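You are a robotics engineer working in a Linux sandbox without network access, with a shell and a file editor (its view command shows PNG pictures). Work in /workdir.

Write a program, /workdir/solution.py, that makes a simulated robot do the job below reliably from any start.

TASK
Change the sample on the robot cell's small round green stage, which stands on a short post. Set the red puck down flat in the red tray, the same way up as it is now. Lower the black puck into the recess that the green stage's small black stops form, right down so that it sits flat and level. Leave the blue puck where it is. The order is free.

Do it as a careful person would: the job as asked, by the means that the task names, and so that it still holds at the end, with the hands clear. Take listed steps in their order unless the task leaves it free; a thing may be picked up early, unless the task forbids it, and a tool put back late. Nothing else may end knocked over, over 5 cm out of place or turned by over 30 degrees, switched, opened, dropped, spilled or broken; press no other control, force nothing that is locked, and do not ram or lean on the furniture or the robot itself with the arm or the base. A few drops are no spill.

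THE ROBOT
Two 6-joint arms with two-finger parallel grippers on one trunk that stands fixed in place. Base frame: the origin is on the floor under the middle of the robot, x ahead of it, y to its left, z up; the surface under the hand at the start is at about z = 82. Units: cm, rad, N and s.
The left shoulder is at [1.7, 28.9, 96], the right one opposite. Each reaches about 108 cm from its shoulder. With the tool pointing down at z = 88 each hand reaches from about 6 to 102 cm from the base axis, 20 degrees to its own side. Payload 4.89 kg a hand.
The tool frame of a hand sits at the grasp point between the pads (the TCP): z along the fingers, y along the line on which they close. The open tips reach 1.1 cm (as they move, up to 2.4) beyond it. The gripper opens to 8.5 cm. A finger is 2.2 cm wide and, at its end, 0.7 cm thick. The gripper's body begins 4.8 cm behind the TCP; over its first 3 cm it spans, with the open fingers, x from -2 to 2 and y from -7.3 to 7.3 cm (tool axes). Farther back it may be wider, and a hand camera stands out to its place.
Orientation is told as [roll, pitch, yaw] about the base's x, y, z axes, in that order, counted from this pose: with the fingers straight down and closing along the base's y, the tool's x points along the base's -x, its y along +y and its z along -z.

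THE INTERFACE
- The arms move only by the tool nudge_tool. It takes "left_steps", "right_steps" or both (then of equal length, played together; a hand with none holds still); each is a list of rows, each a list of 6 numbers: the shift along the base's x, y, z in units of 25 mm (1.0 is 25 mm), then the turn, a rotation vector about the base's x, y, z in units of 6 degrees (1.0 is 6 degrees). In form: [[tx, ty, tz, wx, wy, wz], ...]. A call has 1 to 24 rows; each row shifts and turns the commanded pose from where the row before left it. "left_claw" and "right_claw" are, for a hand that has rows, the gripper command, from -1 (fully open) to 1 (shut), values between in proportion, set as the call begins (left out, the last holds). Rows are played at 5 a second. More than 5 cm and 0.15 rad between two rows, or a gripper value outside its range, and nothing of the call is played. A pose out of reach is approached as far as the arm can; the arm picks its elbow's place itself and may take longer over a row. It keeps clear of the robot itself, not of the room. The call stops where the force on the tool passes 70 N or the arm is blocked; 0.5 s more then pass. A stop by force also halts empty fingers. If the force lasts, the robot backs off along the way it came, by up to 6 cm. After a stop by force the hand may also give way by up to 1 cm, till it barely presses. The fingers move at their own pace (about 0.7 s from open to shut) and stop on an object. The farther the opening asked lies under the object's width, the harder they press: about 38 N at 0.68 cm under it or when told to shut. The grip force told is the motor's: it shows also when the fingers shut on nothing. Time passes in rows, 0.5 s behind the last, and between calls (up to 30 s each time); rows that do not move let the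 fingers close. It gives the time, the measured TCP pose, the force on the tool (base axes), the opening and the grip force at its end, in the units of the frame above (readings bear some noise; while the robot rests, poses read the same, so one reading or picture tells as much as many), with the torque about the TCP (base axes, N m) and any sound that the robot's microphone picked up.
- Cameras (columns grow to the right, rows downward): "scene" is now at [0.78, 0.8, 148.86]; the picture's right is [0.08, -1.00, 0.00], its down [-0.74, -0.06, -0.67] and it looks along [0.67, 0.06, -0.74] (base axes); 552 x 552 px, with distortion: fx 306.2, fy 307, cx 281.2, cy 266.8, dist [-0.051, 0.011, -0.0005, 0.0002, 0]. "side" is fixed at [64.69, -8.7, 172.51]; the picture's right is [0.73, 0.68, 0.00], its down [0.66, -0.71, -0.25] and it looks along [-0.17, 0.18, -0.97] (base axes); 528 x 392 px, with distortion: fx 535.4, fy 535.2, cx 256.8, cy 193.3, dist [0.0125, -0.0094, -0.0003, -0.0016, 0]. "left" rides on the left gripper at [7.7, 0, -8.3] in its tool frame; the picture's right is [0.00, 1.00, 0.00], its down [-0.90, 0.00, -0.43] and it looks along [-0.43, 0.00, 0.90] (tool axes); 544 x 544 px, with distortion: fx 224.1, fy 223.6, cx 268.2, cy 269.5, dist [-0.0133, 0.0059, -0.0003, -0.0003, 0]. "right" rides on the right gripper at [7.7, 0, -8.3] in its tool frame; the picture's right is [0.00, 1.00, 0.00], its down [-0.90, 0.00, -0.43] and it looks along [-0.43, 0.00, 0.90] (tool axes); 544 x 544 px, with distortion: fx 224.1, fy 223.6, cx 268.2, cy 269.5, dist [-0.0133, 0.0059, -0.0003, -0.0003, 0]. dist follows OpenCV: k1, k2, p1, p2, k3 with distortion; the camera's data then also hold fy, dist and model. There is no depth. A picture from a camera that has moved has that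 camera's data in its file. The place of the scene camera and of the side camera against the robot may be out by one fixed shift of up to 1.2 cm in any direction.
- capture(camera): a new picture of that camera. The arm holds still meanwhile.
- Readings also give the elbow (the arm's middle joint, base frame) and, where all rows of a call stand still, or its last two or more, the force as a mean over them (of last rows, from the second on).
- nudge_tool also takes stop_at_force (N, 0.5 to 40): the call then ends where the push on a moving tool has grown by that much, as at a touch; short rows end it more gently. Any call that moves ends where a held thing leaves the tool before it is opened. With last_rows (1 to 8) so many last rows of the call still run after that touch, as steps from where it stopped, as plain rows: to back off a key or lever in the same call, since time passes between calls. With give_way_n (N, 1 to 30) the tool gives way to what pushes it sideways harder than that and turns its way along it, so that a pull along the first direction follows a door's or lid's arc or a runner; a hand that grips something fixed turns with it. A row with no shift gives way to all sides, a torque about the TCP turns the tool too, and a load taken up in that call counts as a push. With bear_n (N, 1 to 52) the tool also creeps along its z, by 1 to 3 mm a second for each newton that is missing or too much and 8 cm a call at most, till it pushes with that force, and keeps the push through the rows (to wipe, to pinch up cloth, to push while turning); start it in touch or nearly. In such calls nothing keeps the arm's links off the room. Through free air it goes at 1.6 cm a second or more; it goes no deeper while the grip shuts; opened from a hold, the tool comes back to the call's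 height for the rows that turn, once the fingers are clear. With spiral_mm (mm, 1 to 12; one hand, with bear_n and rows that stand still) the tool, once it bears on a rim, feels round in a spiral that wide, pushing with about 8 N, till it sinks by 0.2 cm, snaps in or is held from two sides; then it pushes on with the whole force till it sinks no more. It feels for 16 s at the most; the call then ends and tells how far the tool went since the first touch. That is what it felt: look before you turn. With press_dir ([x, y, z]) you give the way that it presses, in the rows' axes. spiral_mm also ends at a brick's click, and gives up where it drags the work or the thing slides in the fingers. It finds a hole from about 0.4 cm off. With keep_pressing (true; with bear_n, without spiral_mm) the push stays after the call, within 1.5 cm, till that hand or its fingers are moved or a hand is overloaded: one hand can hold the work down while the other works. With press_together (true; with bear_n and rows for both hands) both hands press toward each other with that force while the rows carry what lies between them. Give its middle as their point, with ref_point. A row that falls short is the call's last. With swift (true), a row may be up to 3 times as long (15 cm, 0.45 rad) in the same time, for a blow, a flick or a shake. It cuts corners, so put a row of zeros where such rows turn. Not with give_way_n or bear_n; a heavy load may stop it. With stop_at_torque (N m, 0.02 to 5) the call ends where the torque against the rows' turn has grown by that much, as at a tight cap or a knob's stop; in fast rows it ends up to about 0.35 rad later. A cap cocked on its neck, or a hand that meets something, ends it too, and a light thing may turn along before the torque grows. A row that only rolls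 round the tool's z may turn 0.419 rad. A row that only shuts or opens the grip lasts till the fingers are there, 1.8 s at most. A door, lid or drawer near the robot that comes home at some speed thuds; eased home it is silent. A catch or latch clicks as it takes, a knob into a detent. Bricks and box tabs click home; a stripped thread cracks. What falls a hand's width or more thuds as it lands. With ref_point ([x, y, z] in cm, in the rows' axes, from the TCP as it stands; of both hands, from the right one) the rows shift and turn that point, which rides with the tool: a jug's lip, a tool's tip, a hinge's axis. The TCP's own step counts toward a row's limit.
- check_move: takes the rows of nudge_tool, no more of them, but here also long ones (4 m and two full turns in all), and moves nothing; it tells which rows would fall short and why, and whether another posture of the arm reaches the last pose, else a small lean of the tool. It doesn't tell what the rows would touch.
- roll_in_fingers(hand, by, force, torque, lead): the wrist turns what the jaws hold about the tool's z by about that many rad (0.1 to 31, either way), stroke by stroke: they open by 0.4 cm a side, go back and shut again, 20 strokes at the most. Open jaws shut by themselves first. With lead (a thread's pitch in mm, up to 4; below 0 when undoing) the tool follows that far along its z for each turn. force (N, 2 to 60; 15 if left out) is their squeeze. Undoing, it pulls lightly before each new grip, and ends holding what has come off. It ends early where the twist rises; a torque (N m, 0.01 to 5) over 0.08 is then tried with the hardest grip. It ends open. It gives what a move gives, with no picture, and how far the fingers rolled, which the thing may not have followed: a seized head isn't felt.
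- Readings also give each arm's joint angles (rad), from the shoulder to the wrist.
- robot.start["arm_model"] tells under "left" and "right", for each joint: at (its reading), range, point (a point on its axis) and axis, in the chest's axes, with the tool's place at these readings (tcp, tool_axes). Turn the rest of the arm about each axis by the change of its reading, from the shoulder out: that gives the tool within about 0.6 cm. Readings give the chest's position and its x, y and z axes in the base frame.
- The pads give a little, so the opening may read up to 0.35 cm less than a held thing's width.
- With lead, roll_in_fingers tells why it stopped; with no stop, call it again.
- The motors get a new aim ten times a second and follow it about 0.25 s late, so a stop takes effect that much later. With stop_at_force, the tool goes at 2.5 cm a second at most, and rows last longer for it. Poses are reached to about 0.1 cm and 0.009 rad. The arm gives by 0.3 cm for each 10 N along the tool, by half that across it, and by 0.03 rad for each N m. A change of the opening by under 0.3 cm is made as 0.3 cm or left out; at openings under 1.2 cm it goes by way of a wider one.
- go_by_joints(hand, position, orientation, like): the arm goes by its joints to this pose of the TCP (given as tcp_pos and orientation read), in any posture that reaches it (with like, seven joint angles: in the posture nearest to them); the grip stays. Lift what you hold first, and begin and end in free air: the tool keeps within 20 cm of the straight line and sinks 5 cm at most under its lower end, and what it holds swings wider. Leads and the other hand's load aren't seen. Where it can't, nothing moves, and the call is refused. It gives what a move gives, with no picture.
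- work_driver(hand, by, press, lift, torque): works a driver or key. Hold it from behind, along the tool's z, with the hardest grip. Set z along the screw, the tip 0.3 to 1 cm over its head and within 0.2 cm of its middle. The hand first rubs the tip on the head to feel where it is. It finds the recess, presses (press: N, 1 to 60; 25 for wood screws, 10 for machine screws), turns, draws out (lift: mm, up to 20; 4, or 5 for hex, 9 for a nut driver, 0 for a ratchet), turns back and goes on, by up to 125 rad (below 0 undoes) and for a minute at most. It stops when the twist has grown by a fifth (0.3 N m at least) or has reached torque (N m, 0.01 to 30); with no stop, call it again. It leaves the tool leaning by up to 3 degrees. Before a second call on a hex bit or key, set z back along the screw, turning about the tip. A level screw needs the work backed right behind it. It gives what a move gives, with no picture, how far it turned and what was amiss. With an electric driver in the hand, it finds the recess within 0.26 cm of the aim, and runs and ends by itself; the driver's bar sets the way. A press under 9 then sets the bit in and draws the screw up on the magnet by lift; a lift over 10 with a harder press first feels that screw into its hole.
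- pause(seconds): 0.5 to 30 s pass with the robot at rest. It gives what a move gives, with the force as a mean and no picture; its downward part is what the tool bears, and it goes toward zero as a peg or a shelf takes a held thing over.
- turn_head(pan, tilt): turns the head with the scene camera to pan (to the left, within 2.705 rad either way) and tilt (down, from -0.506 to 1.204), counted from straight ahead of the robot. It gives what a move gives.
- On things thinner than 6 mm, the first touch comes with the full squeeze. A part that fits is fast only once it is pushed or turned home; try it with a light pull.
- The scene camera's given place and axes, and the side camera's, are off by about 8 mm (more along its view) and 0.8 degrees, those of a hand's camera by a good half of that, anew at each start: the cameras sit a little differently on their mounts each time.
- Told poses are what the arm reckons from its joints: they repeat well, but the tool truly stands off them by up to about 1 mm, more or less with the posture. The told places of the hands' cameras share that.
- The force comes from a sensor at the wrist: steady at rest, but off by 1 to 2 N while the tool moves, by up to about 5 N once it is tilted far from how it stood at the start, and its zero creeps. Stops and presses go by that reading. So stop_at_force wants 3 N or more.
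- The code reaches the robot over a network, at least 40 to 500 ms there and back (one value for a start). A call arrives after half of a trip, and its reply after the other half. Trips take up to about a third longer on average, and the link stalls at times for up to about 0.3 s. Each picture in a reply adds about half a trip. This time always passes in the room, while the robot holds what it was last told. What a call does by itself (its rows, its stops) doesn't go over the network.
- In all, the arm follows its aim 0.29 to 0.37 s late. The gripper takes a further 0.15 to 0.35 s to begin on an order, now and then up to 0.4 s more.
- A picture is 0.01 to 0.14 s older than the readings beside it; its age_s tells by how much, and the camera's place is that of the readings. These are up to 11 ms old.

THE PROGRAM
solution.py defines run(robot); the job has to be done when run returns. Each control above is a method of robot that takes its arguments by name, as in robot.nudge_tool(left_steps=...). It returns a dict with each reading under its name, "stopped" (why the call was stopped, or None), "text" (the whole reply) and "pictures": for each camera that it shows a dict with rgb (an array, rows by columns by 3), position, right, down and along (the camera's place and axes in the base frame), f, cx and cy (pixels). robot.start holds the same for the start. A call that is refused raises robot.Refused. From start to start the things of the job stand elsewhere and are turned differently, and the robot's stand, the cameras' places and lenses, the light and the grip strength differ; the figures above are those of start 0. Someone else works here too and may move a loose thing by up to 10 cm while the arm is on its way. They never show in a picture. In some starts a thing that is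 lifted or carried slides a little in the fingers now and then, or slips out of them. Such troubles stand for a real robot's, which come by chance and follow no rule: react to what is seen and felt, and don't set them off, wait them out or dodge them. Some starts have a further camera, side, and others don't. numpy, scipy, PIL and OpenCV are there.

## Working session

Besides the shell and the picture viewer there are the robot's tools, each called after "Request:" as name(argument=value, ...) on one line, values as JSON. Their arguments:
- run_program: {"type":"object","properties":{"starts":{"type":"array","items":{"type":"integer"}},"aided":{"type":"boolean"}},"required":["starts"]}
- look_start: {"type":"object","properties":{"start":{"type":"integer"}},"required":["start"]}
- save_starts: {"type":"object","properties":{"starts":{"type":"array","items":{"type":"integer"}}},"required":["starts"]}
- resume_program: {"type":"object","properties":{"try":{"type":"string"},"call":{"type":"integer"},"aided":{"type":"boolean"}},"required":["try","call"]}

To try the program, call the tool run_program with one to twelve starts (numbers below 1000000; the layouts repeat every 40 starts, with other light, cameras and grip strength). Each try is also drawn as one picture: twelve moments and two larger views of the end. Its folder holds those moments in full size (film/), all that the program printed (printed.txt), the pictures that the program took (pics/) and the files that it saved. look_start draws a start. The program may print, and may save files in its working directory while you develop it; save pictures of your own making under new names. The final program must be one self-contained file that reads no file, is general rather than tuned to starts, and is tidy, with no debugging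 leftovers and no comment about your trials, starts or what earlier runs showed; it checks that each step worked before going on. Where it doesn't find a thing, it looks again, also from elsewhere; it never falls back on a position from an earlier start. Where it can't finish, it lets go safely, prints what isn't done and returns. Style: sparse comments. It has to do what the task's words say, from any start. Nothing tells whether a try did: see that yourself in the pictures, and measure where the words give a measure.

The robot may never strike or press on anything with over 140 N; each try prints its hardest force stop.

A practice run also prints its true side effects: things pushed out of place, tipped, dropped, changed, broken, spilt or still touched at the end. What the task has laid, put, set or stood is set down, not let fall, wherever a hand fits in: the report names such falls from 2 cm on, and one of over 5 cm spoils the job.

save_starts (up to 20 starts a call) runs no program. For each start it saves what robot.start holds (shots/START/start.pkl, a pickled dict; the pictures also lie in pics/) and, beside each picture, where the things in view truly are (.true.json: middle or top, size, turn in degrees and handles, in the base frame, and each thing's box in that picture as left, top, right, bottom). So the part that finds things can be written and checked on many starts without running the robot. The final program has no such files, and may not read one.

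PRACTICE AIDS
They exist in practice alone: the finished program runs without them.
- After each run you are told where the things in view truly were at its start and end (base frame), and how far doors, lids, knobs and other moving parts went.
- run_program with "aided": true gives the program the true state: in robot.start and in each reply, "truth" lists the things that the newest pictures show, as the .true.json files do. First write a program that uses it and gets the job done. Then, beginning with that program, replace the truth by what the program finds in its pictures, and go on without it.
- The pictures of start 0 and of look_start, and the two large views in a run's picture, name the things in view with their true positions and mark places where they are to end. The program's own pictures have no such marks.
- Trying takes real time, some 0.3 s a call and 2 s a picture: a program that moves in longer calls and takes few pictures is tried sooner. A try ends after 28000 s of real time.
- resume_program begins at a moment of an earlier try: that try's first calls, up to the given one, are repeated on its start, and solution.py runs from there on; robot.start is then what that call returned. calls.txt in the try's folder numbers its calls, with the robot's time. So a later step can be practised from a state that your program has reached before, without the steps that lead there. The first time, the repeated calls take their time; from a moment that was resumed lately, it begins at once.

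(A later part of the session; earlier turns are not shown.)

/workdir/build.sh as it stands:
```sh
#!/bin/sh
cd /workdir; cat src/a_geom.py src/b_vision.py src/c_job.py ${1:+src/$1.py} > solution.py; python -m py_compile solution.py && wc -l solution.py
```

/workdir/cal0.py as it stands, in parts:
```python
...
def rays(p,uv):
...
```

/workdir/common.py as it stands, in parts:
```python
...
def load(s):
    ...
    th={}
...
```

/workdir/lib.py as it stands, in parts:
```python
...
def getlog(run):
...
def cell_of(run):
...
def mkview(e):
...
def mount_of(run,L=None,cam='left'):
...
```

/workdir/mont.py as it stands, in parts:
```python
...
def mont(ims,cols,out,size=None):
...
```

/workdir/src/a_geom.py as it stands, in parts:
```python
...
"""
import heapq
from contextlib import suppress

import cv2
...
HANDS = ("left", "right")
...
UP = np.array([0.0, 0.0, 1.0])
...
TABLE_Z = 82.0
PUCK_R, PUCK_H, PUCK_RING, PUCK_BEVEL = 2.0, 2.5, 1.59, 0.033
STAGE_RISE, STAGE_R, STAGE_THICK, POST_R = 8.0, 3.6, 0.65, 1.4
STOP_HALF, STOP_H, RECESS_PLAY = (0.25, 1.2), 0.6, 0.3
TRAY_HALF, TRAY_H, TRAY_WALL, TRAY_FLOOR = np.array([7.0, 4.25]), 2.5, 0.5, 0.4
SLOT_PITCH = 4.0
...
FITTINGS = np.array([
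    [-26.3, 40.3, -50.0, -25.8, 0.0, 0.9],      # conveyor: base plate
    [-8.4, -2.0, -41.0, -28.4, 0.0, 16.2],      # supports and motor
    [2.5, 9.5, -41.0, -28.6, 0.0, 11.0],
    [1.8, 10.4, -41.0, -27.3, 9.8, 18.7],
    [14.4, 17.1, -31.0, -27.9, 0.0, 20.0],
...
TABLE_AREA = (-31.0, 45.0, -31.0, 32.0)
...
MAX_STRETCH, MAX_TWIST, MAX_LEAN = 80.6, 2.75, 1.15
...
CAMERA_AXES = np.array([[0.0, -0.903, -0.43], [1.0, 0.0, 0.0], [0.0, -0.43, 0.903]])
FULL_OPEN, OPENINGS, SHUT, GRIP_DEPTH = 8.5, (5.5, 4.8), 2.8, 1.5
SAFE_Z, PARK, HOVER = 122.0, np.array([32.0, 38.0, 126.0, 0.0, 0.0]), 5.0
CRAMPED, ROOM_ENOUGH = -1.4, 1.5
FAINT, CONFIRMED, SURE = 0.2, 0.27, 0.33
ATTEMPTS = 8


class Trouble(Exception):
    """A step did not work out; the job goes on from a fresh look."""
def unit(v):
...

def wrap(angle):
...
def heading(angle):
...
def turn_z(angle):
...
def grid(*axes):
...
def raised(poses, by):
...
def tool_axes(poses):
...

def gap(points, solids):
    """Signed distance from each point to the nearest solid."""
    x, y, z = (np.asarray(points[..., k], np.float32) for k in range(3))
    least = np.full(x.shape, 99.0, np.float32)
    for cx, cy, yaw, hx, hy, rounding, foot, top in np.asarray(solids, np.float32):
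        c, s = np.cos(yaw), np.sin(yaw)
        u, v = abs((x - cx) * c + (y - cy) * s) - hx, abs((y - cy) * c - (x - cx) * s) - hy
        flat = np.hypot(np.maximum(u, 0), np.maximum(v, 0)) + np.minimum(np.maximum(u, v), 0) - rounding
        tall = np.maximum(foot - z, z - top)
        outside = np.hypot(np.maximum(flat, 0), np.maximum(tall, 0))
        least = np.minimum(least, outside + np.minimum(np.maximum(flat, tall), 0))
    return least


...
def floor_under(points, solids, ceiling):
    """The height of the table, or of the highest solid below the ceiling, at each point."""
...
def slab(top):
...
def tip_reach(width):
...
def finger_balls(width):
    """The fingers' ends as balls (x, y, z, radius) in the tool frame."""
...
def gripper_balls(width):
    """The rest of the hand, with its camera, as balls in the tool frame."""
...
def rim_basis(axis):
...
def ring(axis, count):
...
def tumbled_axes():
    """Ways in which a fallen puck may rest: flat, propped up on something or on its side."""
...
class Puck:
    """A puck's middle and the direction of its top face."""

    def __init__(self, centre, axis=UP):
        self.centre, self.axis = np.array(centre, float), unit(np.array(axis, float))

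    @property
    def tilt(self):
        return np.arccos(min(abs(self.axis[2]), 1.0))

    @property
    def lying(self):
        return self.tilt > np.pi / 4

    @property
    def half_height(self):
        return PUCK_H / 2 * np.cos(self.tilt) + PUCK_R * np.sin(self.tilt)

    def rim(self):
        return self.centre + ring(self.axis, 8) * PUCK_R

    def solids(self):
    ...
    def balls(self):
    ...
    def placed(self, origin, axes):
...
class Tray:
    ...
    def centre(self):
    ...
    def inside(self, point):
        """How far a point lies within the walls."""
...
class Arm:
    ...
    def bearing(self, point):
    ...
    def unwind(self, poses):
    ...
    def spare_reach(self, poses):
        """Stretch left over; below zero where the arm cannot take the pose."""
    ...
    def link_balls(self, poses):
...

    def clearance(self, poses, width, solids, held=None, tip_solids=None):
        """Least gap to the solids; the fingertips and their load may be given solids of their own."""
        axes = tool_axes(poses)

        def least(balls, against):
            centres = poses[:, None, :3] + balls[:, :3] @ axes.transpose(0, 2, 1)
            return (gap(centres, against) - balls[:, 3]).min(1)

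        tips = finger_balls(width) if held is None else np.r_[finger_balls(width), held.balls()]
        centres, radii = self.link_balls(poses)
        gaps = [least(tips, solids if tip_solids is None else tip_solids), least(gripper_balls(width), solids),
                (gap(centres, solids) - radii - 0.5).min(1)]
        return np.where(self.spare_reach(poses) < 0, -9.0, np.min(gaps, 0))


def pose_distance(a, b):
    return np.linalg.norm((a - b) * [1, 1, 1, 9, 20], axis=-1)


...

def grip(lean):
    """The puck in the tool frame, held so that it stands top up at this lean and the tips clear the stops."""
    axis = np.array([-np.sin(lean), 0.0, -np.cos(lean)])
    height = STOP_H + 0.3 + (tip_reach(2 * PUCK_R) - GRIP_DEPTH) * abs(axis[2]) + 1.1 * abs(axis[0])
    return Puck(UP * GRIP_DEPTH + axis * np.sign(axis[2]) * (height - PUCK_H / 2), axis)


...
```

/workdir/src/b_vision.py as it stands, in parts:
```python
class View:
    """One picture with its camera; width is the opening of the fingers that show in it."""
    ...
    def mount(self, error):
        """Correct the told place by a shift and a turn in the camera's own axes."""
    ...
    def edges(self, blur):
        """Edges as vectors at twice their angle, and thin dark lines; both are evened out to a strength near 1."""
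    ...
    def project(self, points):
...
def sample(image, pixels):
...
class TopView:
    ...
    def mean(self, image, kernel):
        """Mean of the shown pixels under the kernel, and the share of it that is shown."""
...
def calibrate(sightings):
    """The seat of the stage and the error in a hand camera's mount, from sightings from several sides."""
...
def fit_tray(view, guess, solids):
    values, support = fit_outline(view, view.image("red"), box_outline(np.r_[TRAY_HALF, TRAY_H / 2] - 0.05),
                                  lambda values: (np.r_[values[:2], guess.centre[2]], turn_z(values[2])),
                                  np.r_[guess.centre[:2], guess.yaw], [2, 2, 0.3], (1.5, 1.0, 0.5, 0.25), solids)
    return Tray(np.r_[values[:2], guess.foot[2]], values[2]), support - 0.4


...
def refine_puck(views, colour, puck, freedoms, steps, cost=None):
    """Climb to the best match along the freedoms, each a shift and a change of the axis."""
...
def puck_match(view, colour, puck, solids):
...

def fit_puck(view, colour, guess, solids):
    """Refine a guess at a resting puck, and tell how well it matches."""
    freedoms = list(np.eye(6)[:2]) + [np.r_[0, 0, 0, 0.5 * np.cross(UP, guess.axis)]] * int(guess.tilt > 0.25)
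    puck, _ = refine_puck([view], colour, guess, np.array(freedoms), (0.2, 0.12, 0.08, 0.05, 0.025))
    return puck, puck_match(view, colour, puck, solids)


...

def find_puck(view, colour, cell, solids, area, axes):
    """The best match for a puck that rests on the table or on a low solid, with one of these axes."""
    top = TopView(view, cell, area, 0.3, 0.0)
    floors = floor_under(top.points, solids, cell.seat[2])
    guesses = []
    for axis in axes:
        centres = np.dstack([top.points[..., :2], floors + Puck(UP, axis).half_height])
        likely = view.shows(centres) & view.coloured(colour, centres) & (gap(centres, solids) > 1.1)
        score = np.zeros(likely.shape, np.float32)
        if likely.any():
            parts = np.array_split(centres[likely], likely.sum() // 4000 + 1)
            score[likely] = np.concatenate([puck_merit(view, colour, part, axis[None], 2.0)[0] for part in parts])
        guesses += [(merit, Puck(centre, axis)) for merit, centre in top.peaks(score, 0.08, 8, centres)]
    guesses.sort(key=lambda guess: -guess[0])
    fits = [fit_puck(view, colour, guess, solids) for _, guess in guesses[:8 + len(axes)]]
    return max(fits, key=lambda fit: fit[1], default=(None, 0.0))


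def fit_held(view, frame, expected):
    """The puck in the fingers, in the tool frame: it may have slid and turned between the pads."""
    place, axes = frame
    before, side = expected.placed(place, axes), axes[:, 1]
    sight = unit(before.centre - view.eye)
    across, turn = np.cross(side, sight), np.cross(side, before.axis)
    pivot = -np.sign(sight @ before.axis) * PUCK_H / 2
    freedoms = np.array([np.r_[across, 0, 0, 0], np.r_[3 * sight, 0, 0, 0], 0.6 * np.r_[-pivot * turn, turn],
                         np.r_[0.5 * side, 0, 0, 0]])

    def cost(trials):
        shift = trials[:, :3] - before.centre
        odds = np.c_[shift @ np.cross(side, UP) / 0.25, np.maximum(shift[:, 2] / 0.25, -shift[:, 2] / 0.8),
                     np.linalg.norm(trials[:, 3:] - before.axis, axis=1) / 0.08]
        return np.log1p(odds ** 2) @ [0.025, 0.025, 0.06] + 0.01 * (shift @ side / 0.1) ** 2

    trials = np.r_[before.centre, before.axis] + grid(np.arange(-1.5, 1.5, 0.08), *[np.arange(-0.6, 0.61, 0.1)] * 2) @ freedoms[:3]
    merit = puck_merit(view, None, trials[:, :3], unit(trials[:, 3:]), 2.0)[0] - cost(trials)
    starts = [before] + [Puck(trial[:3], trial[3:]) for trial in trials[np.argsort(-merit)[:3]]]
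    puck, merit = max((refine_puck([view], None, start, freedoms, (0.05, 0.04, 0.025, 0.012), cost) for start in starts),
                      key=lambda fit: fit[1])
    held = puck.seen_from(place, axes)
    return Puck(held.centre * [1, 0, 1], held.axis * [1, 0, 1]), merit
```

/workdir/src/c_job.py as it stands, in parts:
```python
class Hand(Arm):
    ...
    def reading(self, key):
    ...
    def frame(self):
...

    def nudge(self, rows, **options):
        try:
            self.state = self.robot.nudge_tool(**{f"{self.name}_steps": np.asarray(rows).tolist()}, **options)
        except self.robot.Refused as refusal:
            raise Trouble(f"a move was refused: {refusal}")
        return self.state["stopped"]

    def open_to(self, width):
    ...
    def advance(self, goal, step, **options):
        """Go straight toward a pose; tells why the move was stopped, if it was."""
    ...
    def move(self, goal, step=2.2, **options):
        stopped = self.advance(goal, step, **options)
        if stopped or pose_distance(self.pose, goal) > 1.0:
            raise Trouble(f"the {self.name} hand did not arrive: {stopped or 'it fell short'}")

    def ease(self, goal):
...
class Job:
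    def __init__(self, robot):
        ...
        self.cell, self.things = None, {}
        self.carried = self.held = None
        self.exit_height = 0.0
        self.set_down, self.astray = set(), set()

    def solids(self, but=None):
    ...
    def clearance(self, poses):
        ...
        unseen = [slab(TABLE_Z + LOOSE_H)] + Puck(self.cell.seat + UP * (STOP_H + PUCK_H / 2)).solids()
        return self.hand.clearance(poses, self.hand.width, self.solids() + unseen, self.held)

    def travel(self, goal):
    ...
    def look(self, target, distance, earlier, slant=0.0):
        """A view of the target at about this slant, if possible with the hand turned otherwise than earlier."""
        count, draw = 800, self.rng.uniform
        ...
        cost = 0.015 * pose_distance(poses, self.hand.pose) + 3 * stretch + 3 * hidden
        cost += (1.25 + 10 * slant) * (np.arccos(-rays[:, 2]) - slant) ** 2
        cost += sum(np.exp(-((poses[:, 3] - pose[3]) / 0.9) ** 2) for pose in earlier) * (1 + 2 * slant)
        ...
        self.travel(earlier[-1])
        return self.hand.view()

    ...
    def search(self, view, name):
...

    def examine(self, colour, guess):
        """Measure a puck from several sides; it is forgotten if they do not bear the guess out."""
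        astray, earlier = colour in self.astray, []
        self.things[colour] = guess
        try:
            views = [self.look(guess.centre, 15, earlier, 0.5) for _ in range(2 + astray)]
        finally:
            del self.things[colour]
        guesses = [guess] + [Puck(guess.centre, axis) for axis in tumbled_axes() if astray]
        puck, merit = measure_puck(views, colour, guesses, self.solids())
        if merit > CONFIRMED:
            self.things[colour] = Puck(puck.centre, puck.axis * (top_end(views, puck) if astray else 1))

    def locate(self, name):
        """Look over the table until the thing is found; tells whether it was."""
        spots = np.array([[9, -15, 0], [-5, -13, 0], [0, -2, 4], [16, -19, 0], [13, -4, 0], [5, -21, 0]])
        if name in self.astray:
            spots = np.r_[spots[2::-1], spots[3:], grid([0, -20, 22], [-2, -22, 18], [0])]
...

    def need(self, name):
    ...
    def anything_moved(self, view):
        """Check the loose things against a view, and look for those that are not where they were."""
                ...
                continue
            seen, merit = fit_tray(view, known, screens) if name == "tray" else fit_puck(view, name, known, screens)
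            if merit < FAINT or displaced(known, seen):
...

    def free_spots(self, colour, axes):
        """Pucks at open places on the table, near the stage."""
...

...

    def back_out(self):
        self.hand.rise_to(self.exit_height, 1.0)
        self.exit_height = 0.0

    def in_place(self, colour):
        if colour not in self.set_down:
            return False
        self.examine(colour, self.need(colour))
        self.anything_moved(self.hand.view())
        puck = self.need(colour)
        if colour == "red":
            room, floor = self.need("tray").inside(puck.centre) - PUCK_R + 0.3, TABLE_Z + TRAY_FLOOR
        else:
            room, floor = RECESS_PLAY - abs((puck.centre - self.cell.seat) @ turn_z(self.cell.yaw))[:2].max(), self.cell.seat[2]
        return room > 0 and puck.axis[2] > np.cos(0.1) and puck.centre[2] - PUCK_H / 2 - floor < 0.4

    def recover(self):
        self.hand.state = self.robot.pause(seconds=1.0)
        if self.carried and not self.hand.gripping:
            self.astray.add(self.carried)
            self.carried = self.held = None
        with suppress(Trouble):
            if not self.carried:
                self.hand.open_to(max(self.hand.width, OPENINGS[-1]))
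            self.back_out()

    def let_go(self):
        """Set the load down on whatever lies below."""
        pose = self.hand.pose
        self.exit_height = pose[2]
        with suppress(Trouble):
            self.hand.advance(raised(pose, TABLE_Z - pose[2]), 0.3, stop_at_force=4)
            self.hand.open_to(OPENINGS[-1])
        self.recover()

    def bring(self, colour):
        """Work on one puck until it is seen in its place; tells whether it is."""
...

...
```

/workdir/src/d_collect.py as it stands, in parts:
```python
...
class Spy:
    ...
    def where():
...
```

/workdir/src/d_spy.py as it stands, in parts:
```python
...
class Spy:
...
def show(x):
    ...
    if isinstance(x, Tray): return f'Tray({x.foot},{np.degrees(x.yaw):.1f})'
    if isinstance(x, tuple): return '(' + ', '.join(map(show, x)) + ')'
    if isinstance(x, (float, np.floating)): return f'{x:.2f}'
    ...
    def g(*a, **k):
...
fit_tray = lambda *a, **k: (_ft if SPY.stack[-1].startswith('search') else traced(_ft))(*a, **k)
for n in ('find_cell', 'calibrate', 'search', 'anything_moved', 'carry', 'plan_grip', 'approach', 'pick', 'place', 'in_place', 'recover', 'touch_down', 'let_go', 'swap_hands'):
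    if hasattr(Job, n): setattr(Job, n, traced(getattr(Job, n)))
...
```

```bash
cd /workdir && python - <<'E'
def sub(s,a,b):
    assert s.count(a)==1,(s.count(a),a); return s.replace(a,b)
def cut(s,a,b,new):
    i=s.index(a); j=s.index(b,i) if b else len(s); return s[:i]+new+s[j:]
p='src/a_geom.py'; s=open(p).read()
s=sub(s,"import heapq\n","import heapq\nfrom collections import namedtuple\n")
s=sub(s,"FULL_OPEN, OPENINGS, SHUT, GRIP_DEPTH = 8.5, (5.5, 4.8), 2.8, 1.5\n","FULL_OPEN, SQUEEZE, GRIP_DEPTH, PINCH_DEPTH = 8.5, 1.2, 1.5, 0.3\n")
s=sub(s,"CRAMPED, ROOM_ENOUGH = -1.4, 1.5\nFAINT, CONFIRMED, SURE = 0.2, 0.27, 0.33\nATTEMPTS = 8\n","""
# How well an outline has to match, and the prices by which moves are compared.
FAINT, CONFIRMED, SURE = 0.2, 0.27, 0.33
REGRIP_PRICE, FAIR_PRICE, SWAP_PRICE = 1.0, 2.0, 1.5
ATTEMPTS = 10

Move = namedtuple("Move", "price held take put goal")
""")
s=sub(s,'''def gap(points, solids):
    """Signed distance from each point to the nearest solid."""
    x, y, z = (np.asarray(points[..., k], np.float32) for k in range(3))
''','''def gap(points, solids, radii=0.0, headroom=1.0):
    """Signed distance from each point or ball to the nearest solid; room above a solid counts headroom-fold."""
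    x, y, z, radii = (np.asarray(values, np.float32) for values in (*np.moveaxis(points, -1, 0), radii))
''')
s=sub(s,'''        outside = np.hypot(np.maximum(flat, 0), np.maximum(tall, 0))
        least = np.minimum(least, outside + np.minimum(np.maximum(flat, tall), 0))
''','''        least = np.minimum(least, np.maximum(beyond_corner(flat, tall) - radii, headroom * (z - top - radii)))
''')
s=sub(s,"flat = np.hypot(np.maximum(u, 0), np.maximum(v, 0)) + np.minimum(np.maximum(u, v), 0) - rounding\n        tall = np.maximum(foot - z, z - top)","flat, tall = beyond_corner(u, v) - rounding, np.maximum(foot - z, z - top)")
s=sub(s,"def gap(","""def beyond_corner(u, v):
    return np.sqrt(np.maximum(u, 0) ** 2 + np.maximum(v, 0) ** 2) + np.minimum(np.maximum(u, v), 0)


def gap(""")
s=sub(s,'''    def rim(self):
        return self.centre + ring(self.axis, 8) * PUCK_R
''','''    @property
    def width(self):
        """Between the fingers, for a puck in the tool frame."""
        return PUCK_H if abs(self.axis[1]) > 0.5 else 2 * PUCK_R

    def rim(self):
        return self.centre + ring(self.axis, 8) * PUCK_R
''')
s=cut(s,"    def clearance(self, poses, width, solids, held","def pose_distance",'''    def clearance(self, poses, width, solids, extra=(), headroom=1.0):
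        """Least gap to the solids; the headroom is for the fingertips and for the extra balls near them."""
        axes = tool_axes(poses)

        def least(balls, factor):
            return gap(poses[:, None, :3] + balls[:, :3] @ axes.transpose(0, 2, 1), solids, balls[:, 3], factor).min(1)

        centres, radii = self.link_balls(poses)
        gaps = [least(np.array([*finger_balls(width), *extra]), headroom), least(gripper_balls(width), 1.0),
                gap(centres, solids, radii + 0.5).min(1)]
        return np.where(self.spare_reach(poses) < 0, -9.0, np.min(gaps, 0))


''')
s=cut(s,"def grip(lean)",None,'''def grips():
    """Ways to hold a puck, each as the puck in the tool frame, with a price."""
    tip, options = tip_reach(2 * PUCK_R), []
    # Across the wall at any lean, so deep that the tips still clear the stops.
    for lean in np.radians(np.arange(-180, 180, 10)):
        sin, cos = np.sin(lean), np.cos(lean)
        axis, height = -np.array([sin, 0.0, cos]), STOP_H + 0.3 + (tip - GRIP_DEPTH) * abs(cos) + 1.1 * abs(sin)
        offset = np.sign(cos) * (PUCK_H / 2 - height) * (abs(cos) > np.cos(MAX_LEAN))
        options.append((Puck(UP * GRIP_DEPTH + axis * offset, axis), 0.3 * abs(sin) + 1.5 * max(abs(sin) - 0.42, 0)))
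    # By what stands out over the tray's wall: the upper rim of a flat puck, the faces of a lying one.
    for sign in (-1, 1):
        options.append((Puck(UP * (tip - PINCH_DEPTH + PUCK_H / 2), sign * UP), 1.5))
        options.append((Puck(UP * (tip_reach(PUCK_H) + 0.45), [0, sign, 0]), 0.8))
    return options


def poses_for(held, puck):
    """The hand poses that bring a held puck to where this one is."""
    upright = np.arctan2(-held.axis[0], -held.axis[2])
    polar, azimuth = np.arccos(puck.axis[2]), np.arctan2(puck.axis[1], puck.axis[0])
    if held.width == PUCK_H:
        turns = grid([azimuth - held.axis[1] * np.pi / 2], np.linspace(-1, 1, 7 * (puck.tilt > 1.3)))
    elif puck.tilt > 0.25:
        turns = np.array([[azimuth, upright - polar], [azimuth + np.pi, upright + polar]])
    else:
        turns = grid(np.radians(np.arange(0, 360, 10)), [upright + np.pi * (puck.axis[2] < 0)])
    poses = np.c_[np.tile(puck.centre, (len(turns), 1)), wrap(turns)]
    poses = poses[abs(poses[:, 4]) < MAX_LEAN]
    poses[:, :3] -= tool_axes(poses) @ held.centre
    return poses
''')
open(p,'w').write(s)

p='src/b_vision.py'; s=open(p).read()
s=sub(s,"support - 0.4\n","support - 0.25\n")
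s=sub(s,"Puck(held.centre * [1, 0, 1], held.axis * [1, 0, 1])","Puck(held.centre * [1, 0, 1], held.axis)")
s=cut(s,"def fit_puck(","def find_puck(",'''def fit_puck(views, colour, guess, solids):
    """Refine a guess at a resting puck, and tell how well it matches."""
    freedoms = list(np.eye(6)[:2]) + [np.r_[0, 0, 0, 0.5 * np.cross(UP, guess.axis)]] * int(guess.tilt > 0.25)
    puck, _ = refine_puck(views, colour, guess, np.array(freedoms), (0.2, 0.12, 0.08, 0.05, 0.025))
    return puck, np.mean([puck_match(view, colour, puck, solids) for view in views])


def measure_puck(views, colour, guesses, solids):
    """A puck's place and tilt from several views: resting on a face or on its side, unless they show otherwise."""
    steps = np.repeat([0.4, 0.22, 0.12, 0.06, 0.03], 3)
    fits = []
    for guess in guesses:
        freedoms = np.r_[np.eye(6)[:3], np.c_[np.zeros((2, 3)), 0.6 * np.array(rim_basis(guess.axis))]]
        fits += [refine_puck(views, colour, guess, freedoms, steps[first:]) for first in (0, 6)[:2 - bool(fits)]]
    free, _ = max(fits, key=lambda fit: fit[1])
    rest = Puck(np.r_[free.centre[:2], TABLE_Z], free.axis * (1 - UP if free.lying else UP))
    rest.centre[2] = floor_under(rest.centre[None], solids, free.centre[2] - 0.8)[0] + rest.half_height
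    propped = abs(free.tilt - rest.tilt) * PUCK_R + free.centre[2] - rest.centre[2]
    return fit_puck(views, colour, free if propped > 0.4 * (1 + free.lying) else rest, solids)


def top_end(views, puck):
    """The direction of a puck's top: that face has a ring, and the groove round the wall is nearer the other."""
    axis, circle = puck.axis * (1 if puck.axis[2] >= 0 else -1), ring(puck.axis, 72)
    signs = []
    for view in views:
        lines, sight = view.edges(1.0)[1], unit(view.eye - puck.centre)
        if puck.tilt > 1.1:
            wall = puck.centre + circle[circle @ sight > 0.3] * PUCK_R
            low, high = (sample(lines, view.project(wall + axis * by)) for by in (-PUCK_GROOVE, PUCK_GROOVE))
            signs.append((low - high).sum())
        elif sight @ axis > 0.5:
            signs.append(np.median(sample(lines, view.project(puck.centre + axis * PUCK_H / 2 + circle * PUCK_RING))) - 0.12)
    return axis if sum(signs) >= 0 else -axis


''')
s=sub(s,"fits = [fit_puck(view, colour, guess","fits = [fit_puck([view], colour, guess")
open(p,'w').write(s)
p='src/a_geom.py'; s=open(p).read()
s=sub(s,"PUCK_R, PUCK_H, PUCK_RING, PUCK_BEVEL = 2.0, 2.5, 1.59, 0.033","PUCK_R, PUCK_H, PUCK_RING, PUCK_GROOVE, PUCK_BEVEL = 2.0, 2.5, 1.59, 0.11, 0.033")
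open(p,'w').write(s)

p='src/c_job.py'; s=open(p).read()
s=sub(s,'''    @property
    def gripping(self):
        return abs(self.width - 2 * PUCK_R) < 0.45 and self.reading("grasp_force") > 1

''','')
s=sub(s,'''    def nudge(self''','''    def holds(self, held):
        return abs(self.width - held.width) < 0.45 and self.reading("grasp_force") > 1

    def nudge(self''')
s=sub(s,"{stopped or 'it fell short'}","{(stopped or 'it fell short').split(';')[0]}")
s=sub(s,'''        self.exit_height = 0.0
        self.set_down, self.astray = set(), set()
''','''        self.exit_height, self.opening = 0.0, FULL_OPEN
        self.set_down, self.astray, self.snags = set(), set(), []
''')
s=sub(s,"self.solids() + unseen, self.held)","self.solids() + unseen, self.held.balls() if self.held else ())")
s=cut(s,"        cost += (1.25 + 10 * slant)","        return self.hand.view()",'''        cost += (1.25 + 16 * slant) * (np.arccos(-unit(rays)[:, 2]) - slant) ** 2
        for yaw, ray in earlier:
            cost += np.exp(-((poses[:, 3] - yaw) / 0.8) ** 2) + 5 * slant * np.exp(-((rays - ray) ** 2).sum(1) / 0.4)
        best = np.where(free, cost, np.inf).argmin()
        earlier.append((poses[best, 3], rays[best]))
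        self.travel(poses[best])
''')
s=sub(s,"if possible with the hand turned otherwise than earlier","if possible from another side than the earlier ones")
s=cut(s,"    def examine(","    def locate(",'''    def examine(self, colour, guess):
        """Measure a puck from three sides; it is forgotten if they do not bear the guess out. Gives the last view."""
        astray, earlier = colour in self.astray, []
        self.things[colour] = guess
        try:
            views = [self.look(guess.centre, 15, earlier, 0.5) for _ in range(3)]
        finally:
            del self.things[colour]
        guesses = [guess] + [Puck(guess.centre, axis) for axis in tumbled_axes() if astray]
        puck, merit = measure_puck(views, colour, guesses, self.solids())
        if merit > CONFIRMED:
            kept = puck.axis @ guess.axis
            trusted = not astray or colour in self.set_down and puck.lying and abs(kept) > 0.7
            self.things[colour] = Puck(puck.centre, puck.axis * kept if trusted else top_end(views, puck))
        return views[-1]

''')
s=sub(s,'''fit_tray(view, known, screens) if name == "tray" else fit_puck(view, name, known, screens)''','''self.search(view, name) if name == "tray" else fit_puck([view], name, known, screens)''')
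s=cut(s,"    def free_spots(","    def back_out(",'''    def goals(self, colour):
        if colour == "black":
            spots = [self.cell.seat]
        else:
            tray = self.need("tray")
            spots = [tray.foot + heading(tray.yaw) * along + UP * TRAY_FLOOR for along in (0, -3.5, 3.5)]
        pucks = [Puck(spot + UP * PUCK_H / 2) for spot in spots]
        return [puck for puck in pucks if gap(np.r_[puck.rim(), [puck.centre]], self.solids(colour)).min() > 0.2]

    def relay_spots(self, colour):
        """Open places on the table at which a puck can be put down, flat or lying, to be taken anew."""
        points = self.cell.points((-8, 17, -8, 9), 2 * SLOT_PITCH)
        axes = [UP, -UP, *heading(self.cell.yaw + np.arange(8) * np.pi / 4)]
        return [Puck(point + UP * Puck(point, axis).half_height, axis)
                for point in points[gap(points, self.solids(colour)) > 3.5] for axis in axes]

    def ways(self, hand, colour, holds, pucks):
        """For each hold and puck, the best way for the hand to be there: (price, opening, pose)."""
        solids = self.solids(colour) + [slab(TABLE_Z)]
        table = np.full((len(holds), len(pucks), 7), np.inf)
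        for row, held in zip(table, holds):
            groups = [poses_for(held, puck) for puck in pucks]
            owners = np.repeat(np.arange(len(pucks)), [len(group) for group in groups])
            if not len(owners):
                continue
            poses = hand.unwind(np.concatenate(groups))
            lifted = np.concatenate([raised(poses, by) for by in (0, HOVER / 2, HOVER)])
            effort = 0.04 * abs(poses[:, 3] - hand.bearing(poses)) + 0.08 * abs(poses[:, 3:] - [hand.pose[3], 0]).sum(1)
            effort += sum(2.0 * (pose_distance(poses, snag) < 4) for snag in self.snags)
            entries = []
            for play, price in ((1.5, 0.0), (0.7, 0.45)):
                room = hand.clearance(lifted, held.width + play, solids, finger_balls(held.width), 6.0).reshape(3, -1).min(0)
                risk = np.where(room > -0.4, 0.3 * np.maximum(1.5 - room, 0) + 3 * np.exp(-room / 0.2), np.inf)
                entries.append(np.c_[price + effort + risk, np.full(len(poses), held.width + play), poses])
            entries = np.concatenate(entries)
            for owner in np.unique(owners):
                own = entries[np.tile(owners, 2) == owner]
                row[owner] = own[own[:, 0].argmin()]
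        return table

    def plan(self, hand, colour):
        """The first move of the cheapest chain that brings a puck to its place, top up."""
        goals = self.goals(colour)
        if not goals:
            raise Trouble(f"the place for the {colour} puck is taken")
        holds, prices = zip(*grips(), *[(self.held, np.inf)] * bool(self.held))
        if self.held:
            takes = np.r_[np.full((len(holds) - 1, 7), np.inf), np.zeros((1, 7))]
        else:
            takes = self.ways(hand, colour, holds, [self.need(colour)])[:, 0]
            takes[:, 0] += prices
        for pucks in (goals, goals + self.relay_spots(colour)):
            puts = self.ways(hand, colour, holds, pucks)
            to_go = np.r_[0.15 * np.sign(range(len(goals))), np.full(len(pucks) - len(goals), np.inf)]
            for _ in range(3):
                onward = (puts[..., 0] + to_go).min(1) + prices
                to_go = np.minimum(to_go, REGRIP_PRICE + (puts[..., 0] + onward[:, None]).min(0))
            totals = takes[:, :1] + puts[..., 0] + to_go
            if totals.min() < FAIR_PRICE:
                break
        hold, puck = np.unravel_index(totals.argmin(), totals.shape)
        return Move(totals.min(), holds[hold], takes[hold, 1:], puts[hold, puck, 1:], pucks[puck])

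    def choose_move(self, colour):
        """Plan how to take a puck, and change hands if the other one gets at it much better."""
        self.locate("blue")
        move = self.plan(self.hand, colour)
        if move.price > FAIR_PRICE and (other := self.plan(self.spare, colour)).price + SWAP_PRICE < move.price:
            self.travel(self.hand.rest)
            self.hand, self.spare, move = self.spare, self.hand, other
            if not self.hand.calibrated:
                self.calibrate()
        if np.isinf(move.price):
            del self.things[colour]
            raise Trouble(f"no hand can get at the {colour} puck")
        return move

    def approach(self, colour):
        """Hover over a puck, ready to take it; gives the pose and the hold for that."""
        for _ in range(ATTEMPTS):
            move = self.choose_move(colour)
            self.opening, pose = move.take[0], move.take[1:]
            self.hand.open_to(self.opening)
            self.travel(raised(pose, HOVER))
            if not self.anything_moved(self.hand.view()):
                pose = self.aim(move.held, self.things[colour], pose)
                self.travel(raised(pose, HOVER))
                return pose, move.held
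        raise Trouble(f"the {colour} puck does not stay put")

    def aim(self, held, puck, near):
        poses = self.hand.unwind(poses_for(held, puck))
        if not len(poses):
            raise Trouble("the hand would have to lean too far")
        return poses[pose_distance(poses, near).argmin()]

    def pick(self, colour):
        pose, held = self.approach(colour)
        self.exit_height = pose[2] + HOVER
        del self.things[colour]
        self.set_down.discard(colour)
        self.snags.append(pose)
        self.hand.ease(pose)
        self.hand.open_to(held.width - SQUEEZE)
        if not self.hand.holds(held):
            raise Trouble(f"the fingers missed the {colour} puck")
        self.carried, self.held = colour, held
        self.back_out()
        self.snags.clear()

    def inspect_load(self):
        """Measure the puck in the fingers; gives the view."""
        if not self.hand.holds(self.held):
            raise Trouble(f"the {self.carried} puck has left the fingers")
        view = self.hand.view()
        held, merit = fit_held(view, self.hand.frame, self.held)
        if merit > FAINT:
            self.held = held
        return view

    def carry(self):
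        """Hover over the best place that the hold allows, and give that place."""
        for _ in range(ATTEMPTS):
            move = self.plan(self.hand, self.carried)
            if np.isinf(move.price):
                raise Trouble(f"there is no room to set the {self.carried} puck down")
            self.opening, pose = move.put[0], move.put[1:]
            self.travel(raised(pose, HOVER))
            if not self.anything_moved(self.inspect_load()) and self.held.axis @ move.held.axis > np.cos(0.2):
                self.travel(raised(pose, HOVER))
                return move.goal
        raise Trouble("things do not stay put")

    def touch_down(self, goal):
        """Lower the load until it is borne; tells whether that was at the height of the goal."""
        self.hand.ease(raised(self.aim(self.held, goal, self.hand.pose), 1.3))
        self.inspect_load()
        pose = self.aim(self.held, goal, self.hand.pose)
        self.hand.ease(raised(pose, 1.0))
        if self.hand.advance(raised(pose, -0.6), 0.15, stop_at_force=4) is None:
            raise Trouble(f"the {self.carried} puck met no ground")
        self.inspect_load()
        return self.held.placed(*self.hand.frame).centre[2] - goal.centre[2] < STOP_H / 2

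    def place(self):
        colour, goal = self.carried, self.carry()
        self.exit_height = self.hand.pose[2]
        # A puck that stays perched is let go all the same: it is then examined and taken afresh.
        if not self.touch_down(goal):
            self.touch_down(goal)
        self.hand.open_to(self.opening)
        self.things[colour], self.carried, self.held = goal, None, None
        self.set_down.add(colour)
        self.back_out()

''')
s=cut(s,"    def back_out(","    def bring(",'''    def back_out(self):
        pose, height, self.exit_height = self.hand.pose, self.exit_height, 0.0
        if pose[2] < height - 0.2:
            self.hand.move(raised(pose, height - pose[2]), 0.5, stop_at_force=12)

    def in_place(self, colour):
        if colour not in self.set_down:
            return False
        self.anything_moved(self.examine(colour, self.need(colour)))
        puck = self.need(colour)
        foot = puck.centre - puck.axis * PUCK_H / 2
        if colour == "red":
            return self.need("tray").inside(foot) > 1.0 and puck.tilt < 0.3 and foot[2] < TABLE_Z + TRAY_FLOOR + 0.8
        offset = abs((foot - self.cell.seat) @ turn_z(self.cell.yaw))
        return offset[:2].max() < RECESS_PLAY + 0.05 and offset[2] + puck.tilt * PUCK_R < STOP_H / 2

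    def recover(self):
        self.hand.state = self.robot.pause(seconds=1.0)
        if self.carried and not self.hand.holds(self.held):
            self.astray.add(self.carried)
            self.carried = self.held = None
        with suppress(Trouble):
            if not self.carried:
                self.hand.open_to(self.opening)
            self.back_out()

    def let_go(self):
        """Set the load down on whatever lies below."""
        pose = self.hand.pose
        self.exit_height = pose[2]
        with suppress(Trouble):
            self.hand.advance(raised(pose, TABLE_Z - pose[2]), 0.3, stop_at_force=4)
            self.hand.open_to(self.opening)
        self.recover()

''')
open(p,'w').write(s)
p='src/d_spy.py'; s=open(p).read()
s=s.replace("'plan_grip'","'plan'").replace("    if isinstance(x, tuple)","    if isinstance(x, Move): return f'{x.price:.2f} held {x.held.axis} take {x.take} put {x.put} {x.goal.axis}'\n    if isinstance(x, tuple)")
open(p,'w').write(s)
E
./build.sh d_spy
cat > tplan3.py <<'E'
from lib import *
exec(compile(open('src/c_job.py').read(),'src/c_job.py','exec'))
class R: pass
def job_of(s):
    d,th=load(s); r=R(); r.start=d; j=Job(r); c=j.cell=cell_of(f'start{s}')
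    j.things={'tray':Tray(c.foot+turn_z(c.yaw)@[-5.87,-14.9,0],c.yaw+np.pi/2),'blue':Puck(c.foot+turn_z(c.yaw)@[9.7,-16.4,1.25])}
    return j
def chain(j,col,p,verbose=True,hands=1):
    j.things[col]=p; out=[]
    for k in range(6):
        t=time.time(); m=j.plan(j.hand,col); out.append(m.price)
        if verbose: print(f'  {m.price:.2f} held {m.held.centre}{m.held.axis} take {m.take} put {m.put} {m.goal.axis} {time.time()-t:.1f}s')
        if np.isinf(m.price) or any(np.allclose(g.centre,m.goal.centre) for g in j.goals(col)): break
        j.things[col]=m.goal
    return out
if __name__=='__main__':
    j=job_of(18); chain(j,'red',Puck(j.cell.seat+UP*1.25)); print()
    j.things['black']=Puck([84.9,-11.1,83.25]); chain(j,'red',Puck([72.53,-12.9,83.65],-UP)); print()
    j=job_of(17); j.things['black']=Puck([73.5,-18.6,83.25]); chain(j,'red',Puck([64.3,-23.5,84.4],[.96,-.28,0])); print()
    chain(j,'black',Puck([73.5,-18.6,83.25]))
E
python tplan3.py
```

```text
1352 solution.py
  0.06 held [0.   0.   1.89][-0. -0. -1.] take [ 5.5  76.3  -1.9  93.14  0.    0.  ] put [  5.5   71.22 -17.09  85.54   0.17   0.  ] [0. 0. 1.] 0.4s

  18.06 held [0.   0.   3.19][0. 0. 1.] take [  5.5   72.53 -12.9   86.84  -0.     0.  ] put [ 5.5  67.89  5.67 86.44  0.35  0.  ] [-0. -0. -1.] 2.4s
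  13.92 held [0.1  0.   2.06][ 0.17 -0.    0.98] take [ 5.5  67.65  5.58 85.29  0.35  0.17] put [ 5.5  91.6   6.93 85.29  0.    0.17] [-0. -0. -1.] 2.4s
  12.11 held [0.74 0.   2.12][ 0.77 -0.    0.64] take [ 5.5  91.12  6.05 85.18  0.87  0.87] put [ 5.5  68.41 -4.25 85.15 -1.52 -0.7 ] [-0.05  1.    0.  ] 2.3s
  7.27 held [0.   0.   2.84][ 0. -1.  0.] take [ 4.   68.31 -2.32 86.84 -3.09  0.  ] put [ 4.   68.31 -2.32 86.84  0.05  0.  ] [ 0.05 -1.    0.  ] 2.4s
  5.09 held [0.74 0.   2.12][-0.77 -0.   -0.64] take [ 5.5  68.41 -4.25 85.15 -1.52 -0.7 ] put [ 5.5  91.12  6.05 85.18  0.87  0.87] [0. 0. 1.] 2.4s
  0.24 held [0.1  0.   2.06][-0.17 -0.   -0.98] take [ 5.5  91.6   6.93 85.29  0.    0.17] put [  5.5   70.96 -17.13  85.69   0.17   0.17] [0. 0. 1.] 0.4s

  6.60 held [0.   0.   2.84][ 0. -1.  0.] take [  4.    64.3  -23.5   87.24   1.29   0.  ] put [ 4.   78.27 -2.83 86.84 -1.66  0.  ] [-1.    0.09  0.  ] 2.4s
  4.44 held [0.  0.  1.5][ 0.94 -0.   -0.34] take [ 5.5  77.76 -2.78 85.41 -0.09  0.35] put [ 5.5  85.84 -3.85 85.41  0.7   0.35] [-0.77 -0.64  0.  ] 2.4s
  2.10 held [0.59 0.   2.21][-0.64 -0.   -0.77] take [ 5.5  84.65 -4.86 84.96 -2.44 -0.87] put [  5.5   61.72 -25.05  85.72   0.7    0.7 ] [0. 0. 1.] 2.3s

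  0.19 held [0.1  0.   2.06][-0.17 -0.   -0.98] take [  5.5   73.27 -18.47  85.29  -0.52   0.17] put [  5.5   69.34 -10.1   93.29   0.     0.17] [0. 0. 1.] 0.3s
```

```bash
cd /workdir && cat > t1.py <<'E'
from tplan3 import *
np.set_printoptions(precision=1)
for s in (18,12):
  j=job_of(s); print(j.cell.foot,j.cell.yaw); H,P=zip(*grips()); S=j.relay_spots('red')
  for lean in (-130,-140,40,50,-40,-50,130,140):
    h=H[(lean+180)//10]; T=j.ways(j.hand,'red',[h],S)[0,:,0].reshape(-1,10)
    print(lean,'flat',T[:,:2].min(1),'lying',T[:,2:].min(1),T[:,2:].argmin(1))
  print([tuple(((p.centre-j.cell.foot)@turn_z(j.cell.yaw))[:2].round().astype(int).tolist()) for p in S[::10]])
E
python t1.py
```

```text
[76.3 -1.9 82. ] 0.05235987755982989
-130 flat [inf 2.2 inf inf inf inf 6.6 6.1 0.4] lying [2.7 inf inf inf inf inf 0.4 inf 0.3] [2 0 0 0 0 0 0 0 1]
-140 flat [ 0.5  2.5  inf  0.7  inf 14.4  0.1  0.1  0.2] lying [inf inf inf inf inf inf inf inf 0.8] [0 0 0 0 0 0 0 0 1]
40 flat [ 0.5  2.5  inf  0.7  inf 14.4  0.1  0.1  0.2] lying [inf inf inf inf inf inf inf inf 0.8] [0 0 0 0 0 0 0 0 5]
50 flat [inf 2.2 inf inf inf inf 6.6 6.1 0.4] lying [2.7 inf inf inf inf inf 0.4 inf 0.3] [6 0 0 0 0 0 4 0 5]
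-40 flat [0.5 2.6 inf 1.  inf inf 0.4 0.4 0.3] lying [inf inf inf inf inf inf inf inf 0.8] [0 0 0 0 0 0 0 0 5]
-50 flat [2.4 2.3 inf inf inf inf inf 6.3 0.4] lying [2.7 inf inf inf inf inf 0.1 inf 0.6] [6 0 0 0 0 0 4 0 5]
130 flat [2.4 2.3 inf inf inf inf inf 6.3 0.4] lying [2.7 inf inf inf inf inf 0.1 inf 0.6] [2 0 0 0 0 0 0 0 1]
140 flat [0.5 2.6 inf 1.  inf inf 0.4 0.4 0.3] lying [inf inf inf inf inf inf inf inf 0.8] [0 0 0 0 0 0 0 0 1]
[(-8, 0), (-8, 8), (0, 8), (8, -8), (8, 0), (8, 8), (16, -8), (16, 0), (16, 8)]
[78.  -3.6 82. ] 0.06981317007977318
-130 flat [inf 2.1 inf inf inf inf inf inf inf] lying [inf inf inf inf inf inf inf inf inf] [0 0 0 0 0 0 0 0 0]
-140 flat [ 0.5  1.9  inf  1.   inf 21.7  3.1  inf  8. ] lying [inf inf inf inf inf inf inf inf inf] [0 0 0 0 0 0 0 0 0]
40 flat [ 0.5  1.9  inf  1.   inf 21.7  3.1  inf  8. ] lying [inf inf inf inf inf inf inf inf inf] [0 0 0 0 0 0 0 0 0]
50 flat [inf 2.1 inf inf inf inf inf inf inf] lying [inf inf inf inf inf inf inf inf inf] [0 0 0 0 0 0 0 0 0]
-40 flat [ 0.5  2.   inf  1.2  inf 22.   inf  0.8  0.4] lying [inf inf inf inf inf inf inf inf inf] [0 0 0 0 0 0 0 0 0]
-50 flat [inf 2.2 inf inf inf inf inf inf 4.5] lying [inf inf inf inf inf inf inf inf inf] [0 0 0 0 0 0 0 0 0]
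130 flat [inf 2.2 inf inf inf inf inf inf 4.5] lying [inf inf inf inf inf inf inf inf inf] [0 0 0 0 0 0 0 0 0]
140 flat [ 0.5  2.   inf  1.2  inf 22.   inf  0.8  0.4] lying [inf inf inf inf inf inf inf inf inf] [0 0 0 0 0 0 0 0 0]
[(-8, 0), (-8, 8), (0, 8), (8, -8), (8, 0), (8, 8), (16, -8), (16, 0), (16, 8)]
```

```bash
cd /workdir && cat > t1.py <<'E'
from tplan3 import *
np.set_printoptions(precision=1)
j=job_of(18); H,P=zip(*grips()); S=j.relay_spots('red'); sol=j.solids()+[slab(82)]; hand=j.hand
def why(pose):
    poses=pose[None]; ax=tool_axes(poses); B=np.r_[finger_balls(5.5),gripper_balls(5.5)]
    C=(poses[:,None,:3]+B[:,:3]@ax.transpose(0,2,1))[0]; c,r=hand.link_balls(poses)
    C=np.r_[C,c[0]]; Rr=np.r_[B[:,3],r+.5]; G=np.array([gap(C,[s],Rr) for s in sol]); a,b=np.unravel_index(G.argmin(),G.shape)
    return f'yaw {pose[3]:.1f} lean {pose[4]:.1f} reach {hand.spare_reach(poses)[0]:.0f} gap {G.min():.1f} solid {a} ball {B[b] if b<len(B) else b-len(B)}'
for k in (0,2,4):
  for lean in (-40,-50):
    h=H[(lean+180)//10]; print('spot',k,lean)
    for p in S[10*k+2:10*k+10:2]:
        for pose in hand.unwind(poses_for(h,p)): print('  ',why(pose))
E
python t1.py
```

```text
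spot 0 -40
   yaw -3.1 lean 0.9 reach -9 gap -3.7 solid 15 ball 19
   yaw -1.5 lean 0.9 reach 26 gap -10.2 solid 16 ball 8
   yaw 0.1 lean 0.9 reach 28 gap -4.1 solid 13 ball [  0.    0.  -16.5   4.3]
   yaw 1.6 lean 0.9 reach -2 gap -1.2 solid 15 ball 19
spot 0 -50
   yaw -3.1 lean 0.7 reach -2 gap -2.4 solid 15 ball 19
   yaw -1.5 lean 0.7 reach 24 gap -7.3 solid 16 ball 8
   yaw 0.1 lean 0.7 reach 27 gap -3.7 solid 15 ball 8
   yaw 1.6 lean 0.7 reach 1 gap 0.1 solid 11 ball [ 0.   5.9 -8.2  1.6]
spot 2 -40
   yaw -3.1 lean 0.9 reach -9 gap -5.4 solid 16 ball 17
   yaw -1.5 lean 0.9 reach 21 gap -10.3 solid 16 ball 6
   yaw 0.1 lean 0.9 reach 27 gap -5.3 solid 15 ball 6
   yaw 1.6 lean 0.9 reach -1 gap -3.8 solid 15 ball 19
spot 2 -50
   yaw -3.1 lean 0.7 reach -9 gap -5.2 solid 16 ball 17
   yaw -1.5 lean 0.7 reach 20 gap -7.3 solid 16 ball 6
   yaw 0.1 lean 0.7 reach 26 gap -3.5 solid 15 ball 6
   yaw 1.6 lean 0.7 reach 1 gap -1.7 solid 28 ball [ 0.   2.3 -6.8  2.1]
spot 4 -40
   yaw -3.1 lean 0.9 reach -9 gap -4.5 solid 18 ball 8
   yaw -1.5 lean 0.9 reach 11 gap -9.9 solid 16 ball 8
   yaw 0.1 lean 0.9 reach 16 gap -4.8 solid 14 ball 5
   yaw 1.6 lean 0.9 reach -13 gap -3.9 solid 15 ball 19
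spot 4 -50
   yaw -3.1 lean 0.7 reach -9 gap -3.4 solid 15 ball 19
   yaw -1.5 lean 0.7 reach 10 gap -7.1 solid 16 ball 8
   yaw 0.1 lean 0.7 reach 15 gap -1.7 solid 28 ball [ 0.   2.3 -6.8  2.1]
   yaw 1.6 lean 0.7 reach -10 gap -3.5 solid 15 ball 19
```

```bash
cd /workdir && cat > t1.py <<'E'
from tplan3 import *
np.set_printoptions(precision=1)
H,P=zip(*grips()); leans=(-60,-50,-40,-30,30,40,50,60); hs=[H[(l+180)//10] for l in leans]
X=np.arange(-12,25,4); Y=np.arange(-20,21,4); res={}
for s in range(0,40,3):
  j=job_of(s); c=j.cell; pts=c.points((-12,25,-20,21),4); ok=gap(pts,j.solids())>3.3
  for hand in (j.hand,j.spare):
    S=[Puck(p+UP*2,a) for p in pts[ok] for a in heading(c.yaw+np.arange(16)*np.pi/8)]
    T=np.full((8,len(pts),16),np.inf); T[:,ok]=j.ways(hand,'red',hs,S)[...,0].reshape(8,-1,16)
    res[s,hand.name]=T
  print(s,c.foot,round(c.yaw,2),[ (res[s,h].min((0,2))<1).sum() for h in HANDS],flush=True)
pickle.dump(res,open('relay.pkl','wb'))
for h in HANDS:
    A=np.array([T for k,T in res.items() if k[1]==h])
    print(h,'rows X',X,'cols Y',Y); print((A.min((1,3))<1).sum(0).reshape(len(X),len(Y)))
    print('by azimuth',(A.min((1))<1).sum((0,1)),'by lean',(A.min(3)<1).sum((0,2)))
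E
python t1.py
```

```text
0 [71.   4.8 82. ] -0.09 [np.int64(62), np.int64(37)]
3 [74.7  7.  82. ] 0.07 [np.int64(61), np.int64(44)]
6 [73.7 -8.5 82. ] -0.09 [np.int64(43), np.int64(60)]
9 [ 72.5 -11.7  82. ] -0.09 [np.int64(38), np.int64(64)]
12 [78.  -3.6 82. ] 0.07 [np.int64(39), np.int64(51)]
15 [76.8  5.  82. ] 0.1 [np.int64(56), np.int64(43)]
18 [76.3 -1.9 82. ] 0.05 [np.int64(47), np.int64(53)]
21 [67.9 -1.9 82. ] -0.02 [np.int64(62), np.int64(62)]
24 [69.   4.8 82. ] 0.02 [np.int64(63), np.int64(52)]
27 [70.  11.1 82. ] 0.02 [np.int64(63), np.int64(37)]
30 [75.4 13.4 82. ] -0.12 [np.int64(63), np.int64(7)]
33 [69.9 12.3 82. ] -0.09 [np.int64(65), np.int64(18)]
36 [73.4 -7.6 82. ] -0.02 [np.int64(45), np.int64(61)]
39 [71.5  4.4 82. ] 0.07 [np.int64(62), np.int64(54)]
left rows X [-12  -8  -4   0   4   8  12  16  20  24] cols Y [-20 -16 -12  -8  -4   0   4   8  12  16  20]
[[ 0  0  0  0 14  0 14  0  0 14 14]
 [ 0  0  0  0  0 14 14  2 14 14 14]
 [ 0  0  0  0  0  0  0  4 14 14 14]
 [ 0  0  0  0  0  0  0 11 14 14 14]
 [14 14 14 13  0  0  0  8 14 14 14]
 [ 0  0  0  9  8  7  7  3 14 14 14]
 [ 0  0  0 14 14  8 12 14 14 14 14]
 [ 9  9 12 12 14 14 14 14 14 14 11]
 [ 0  0  0  0  0 12 12 13 11 10  9]
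 [ 0  0  0  0  0  9  9  9  9  9  8]]
by azimuth [148 184  87  54  49  86 126 143 195 309 399 323 220 169 178 170] by lean [734 588 382   0 163 405 611 737]
right rows X [-12  -8  -4   0   4   8  12  16  20  24] cols Y [-20 -16 -12  -8  -4   0   4   8  12  16  20]
[[ 0  0  0  0 13  0 12  0  0 12 12]
 [ 0  0  0  0 14 14 12  4 10 12 14]
 [ 0  0  0  0  0  0  0 14 13 14 13]
 [ 0  0  0  0  0  0  0 13 14 14 13]
 [11 12 12  2  0  0  0 13 13 13 13]
 [ 0  0  0  0  0  1  4  8 13 13 12]
 [ 0  0  0  8 12  4 12 12 12 12 12]
 [ 9  2 10 11 10 12 11 12 12  8  8]
 [ 0  0  0  0  0  8 10 10  8  7  4]
 [ 0  0  0  0  0  6  7  7  4  4  2]]
by azimuth [ 15  15  31  42  43 110 242 304 269 262 228 169 125 103  93  52] by lean [557 497 210   0  49 216 467 555]
```

```bash
cd /workdir && cat > t1.py <<'E'
from tplan3 import *
ims=[]
def top(v,c):
    P=c.points((-40,52,-45,45),0.16).reshape(len(np.arange(-40,52,.16)),-1,3)
    im=np.ascontiguousarray(sample(v.raw,v.project(P))[...,::-1])
    f=lambda x,y:(int((y+45)/.16),int((x+40)/.16))
    for b in FITTINGS:
        if b[4]<5: cv2.rectangle(im,f(b[0],b[2]),f(b[1],b[3]),(0,255,255),1)
    cv2.rectangle(im,f(TABLE_AREA[0],TABLE_AREA[2]),f(TABLE_AREA[1],TABLE_AREA[3]),(255,0,255),1)
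    for x in range(-12,25,4):
        for y in range(-20,21,4): cv2.circle(im,f(x,y),1,(0,0,255),-1)
    return im[::-1,::-1]
d,_=load(0); v=View(d['pictures']['side']); v.raw=d['pictures']['side']['rgb']; ims.append(top(v,cell_of('start0')))
L=getlog('runs/009_start6'); ims.append(top(mkview(L[0]).mount(mount_of('runs/009_start6',L)),cell_of('start6')))
mont(ims,2,'v/a.png')
E
python t1.py
```

```text
(no output)
```

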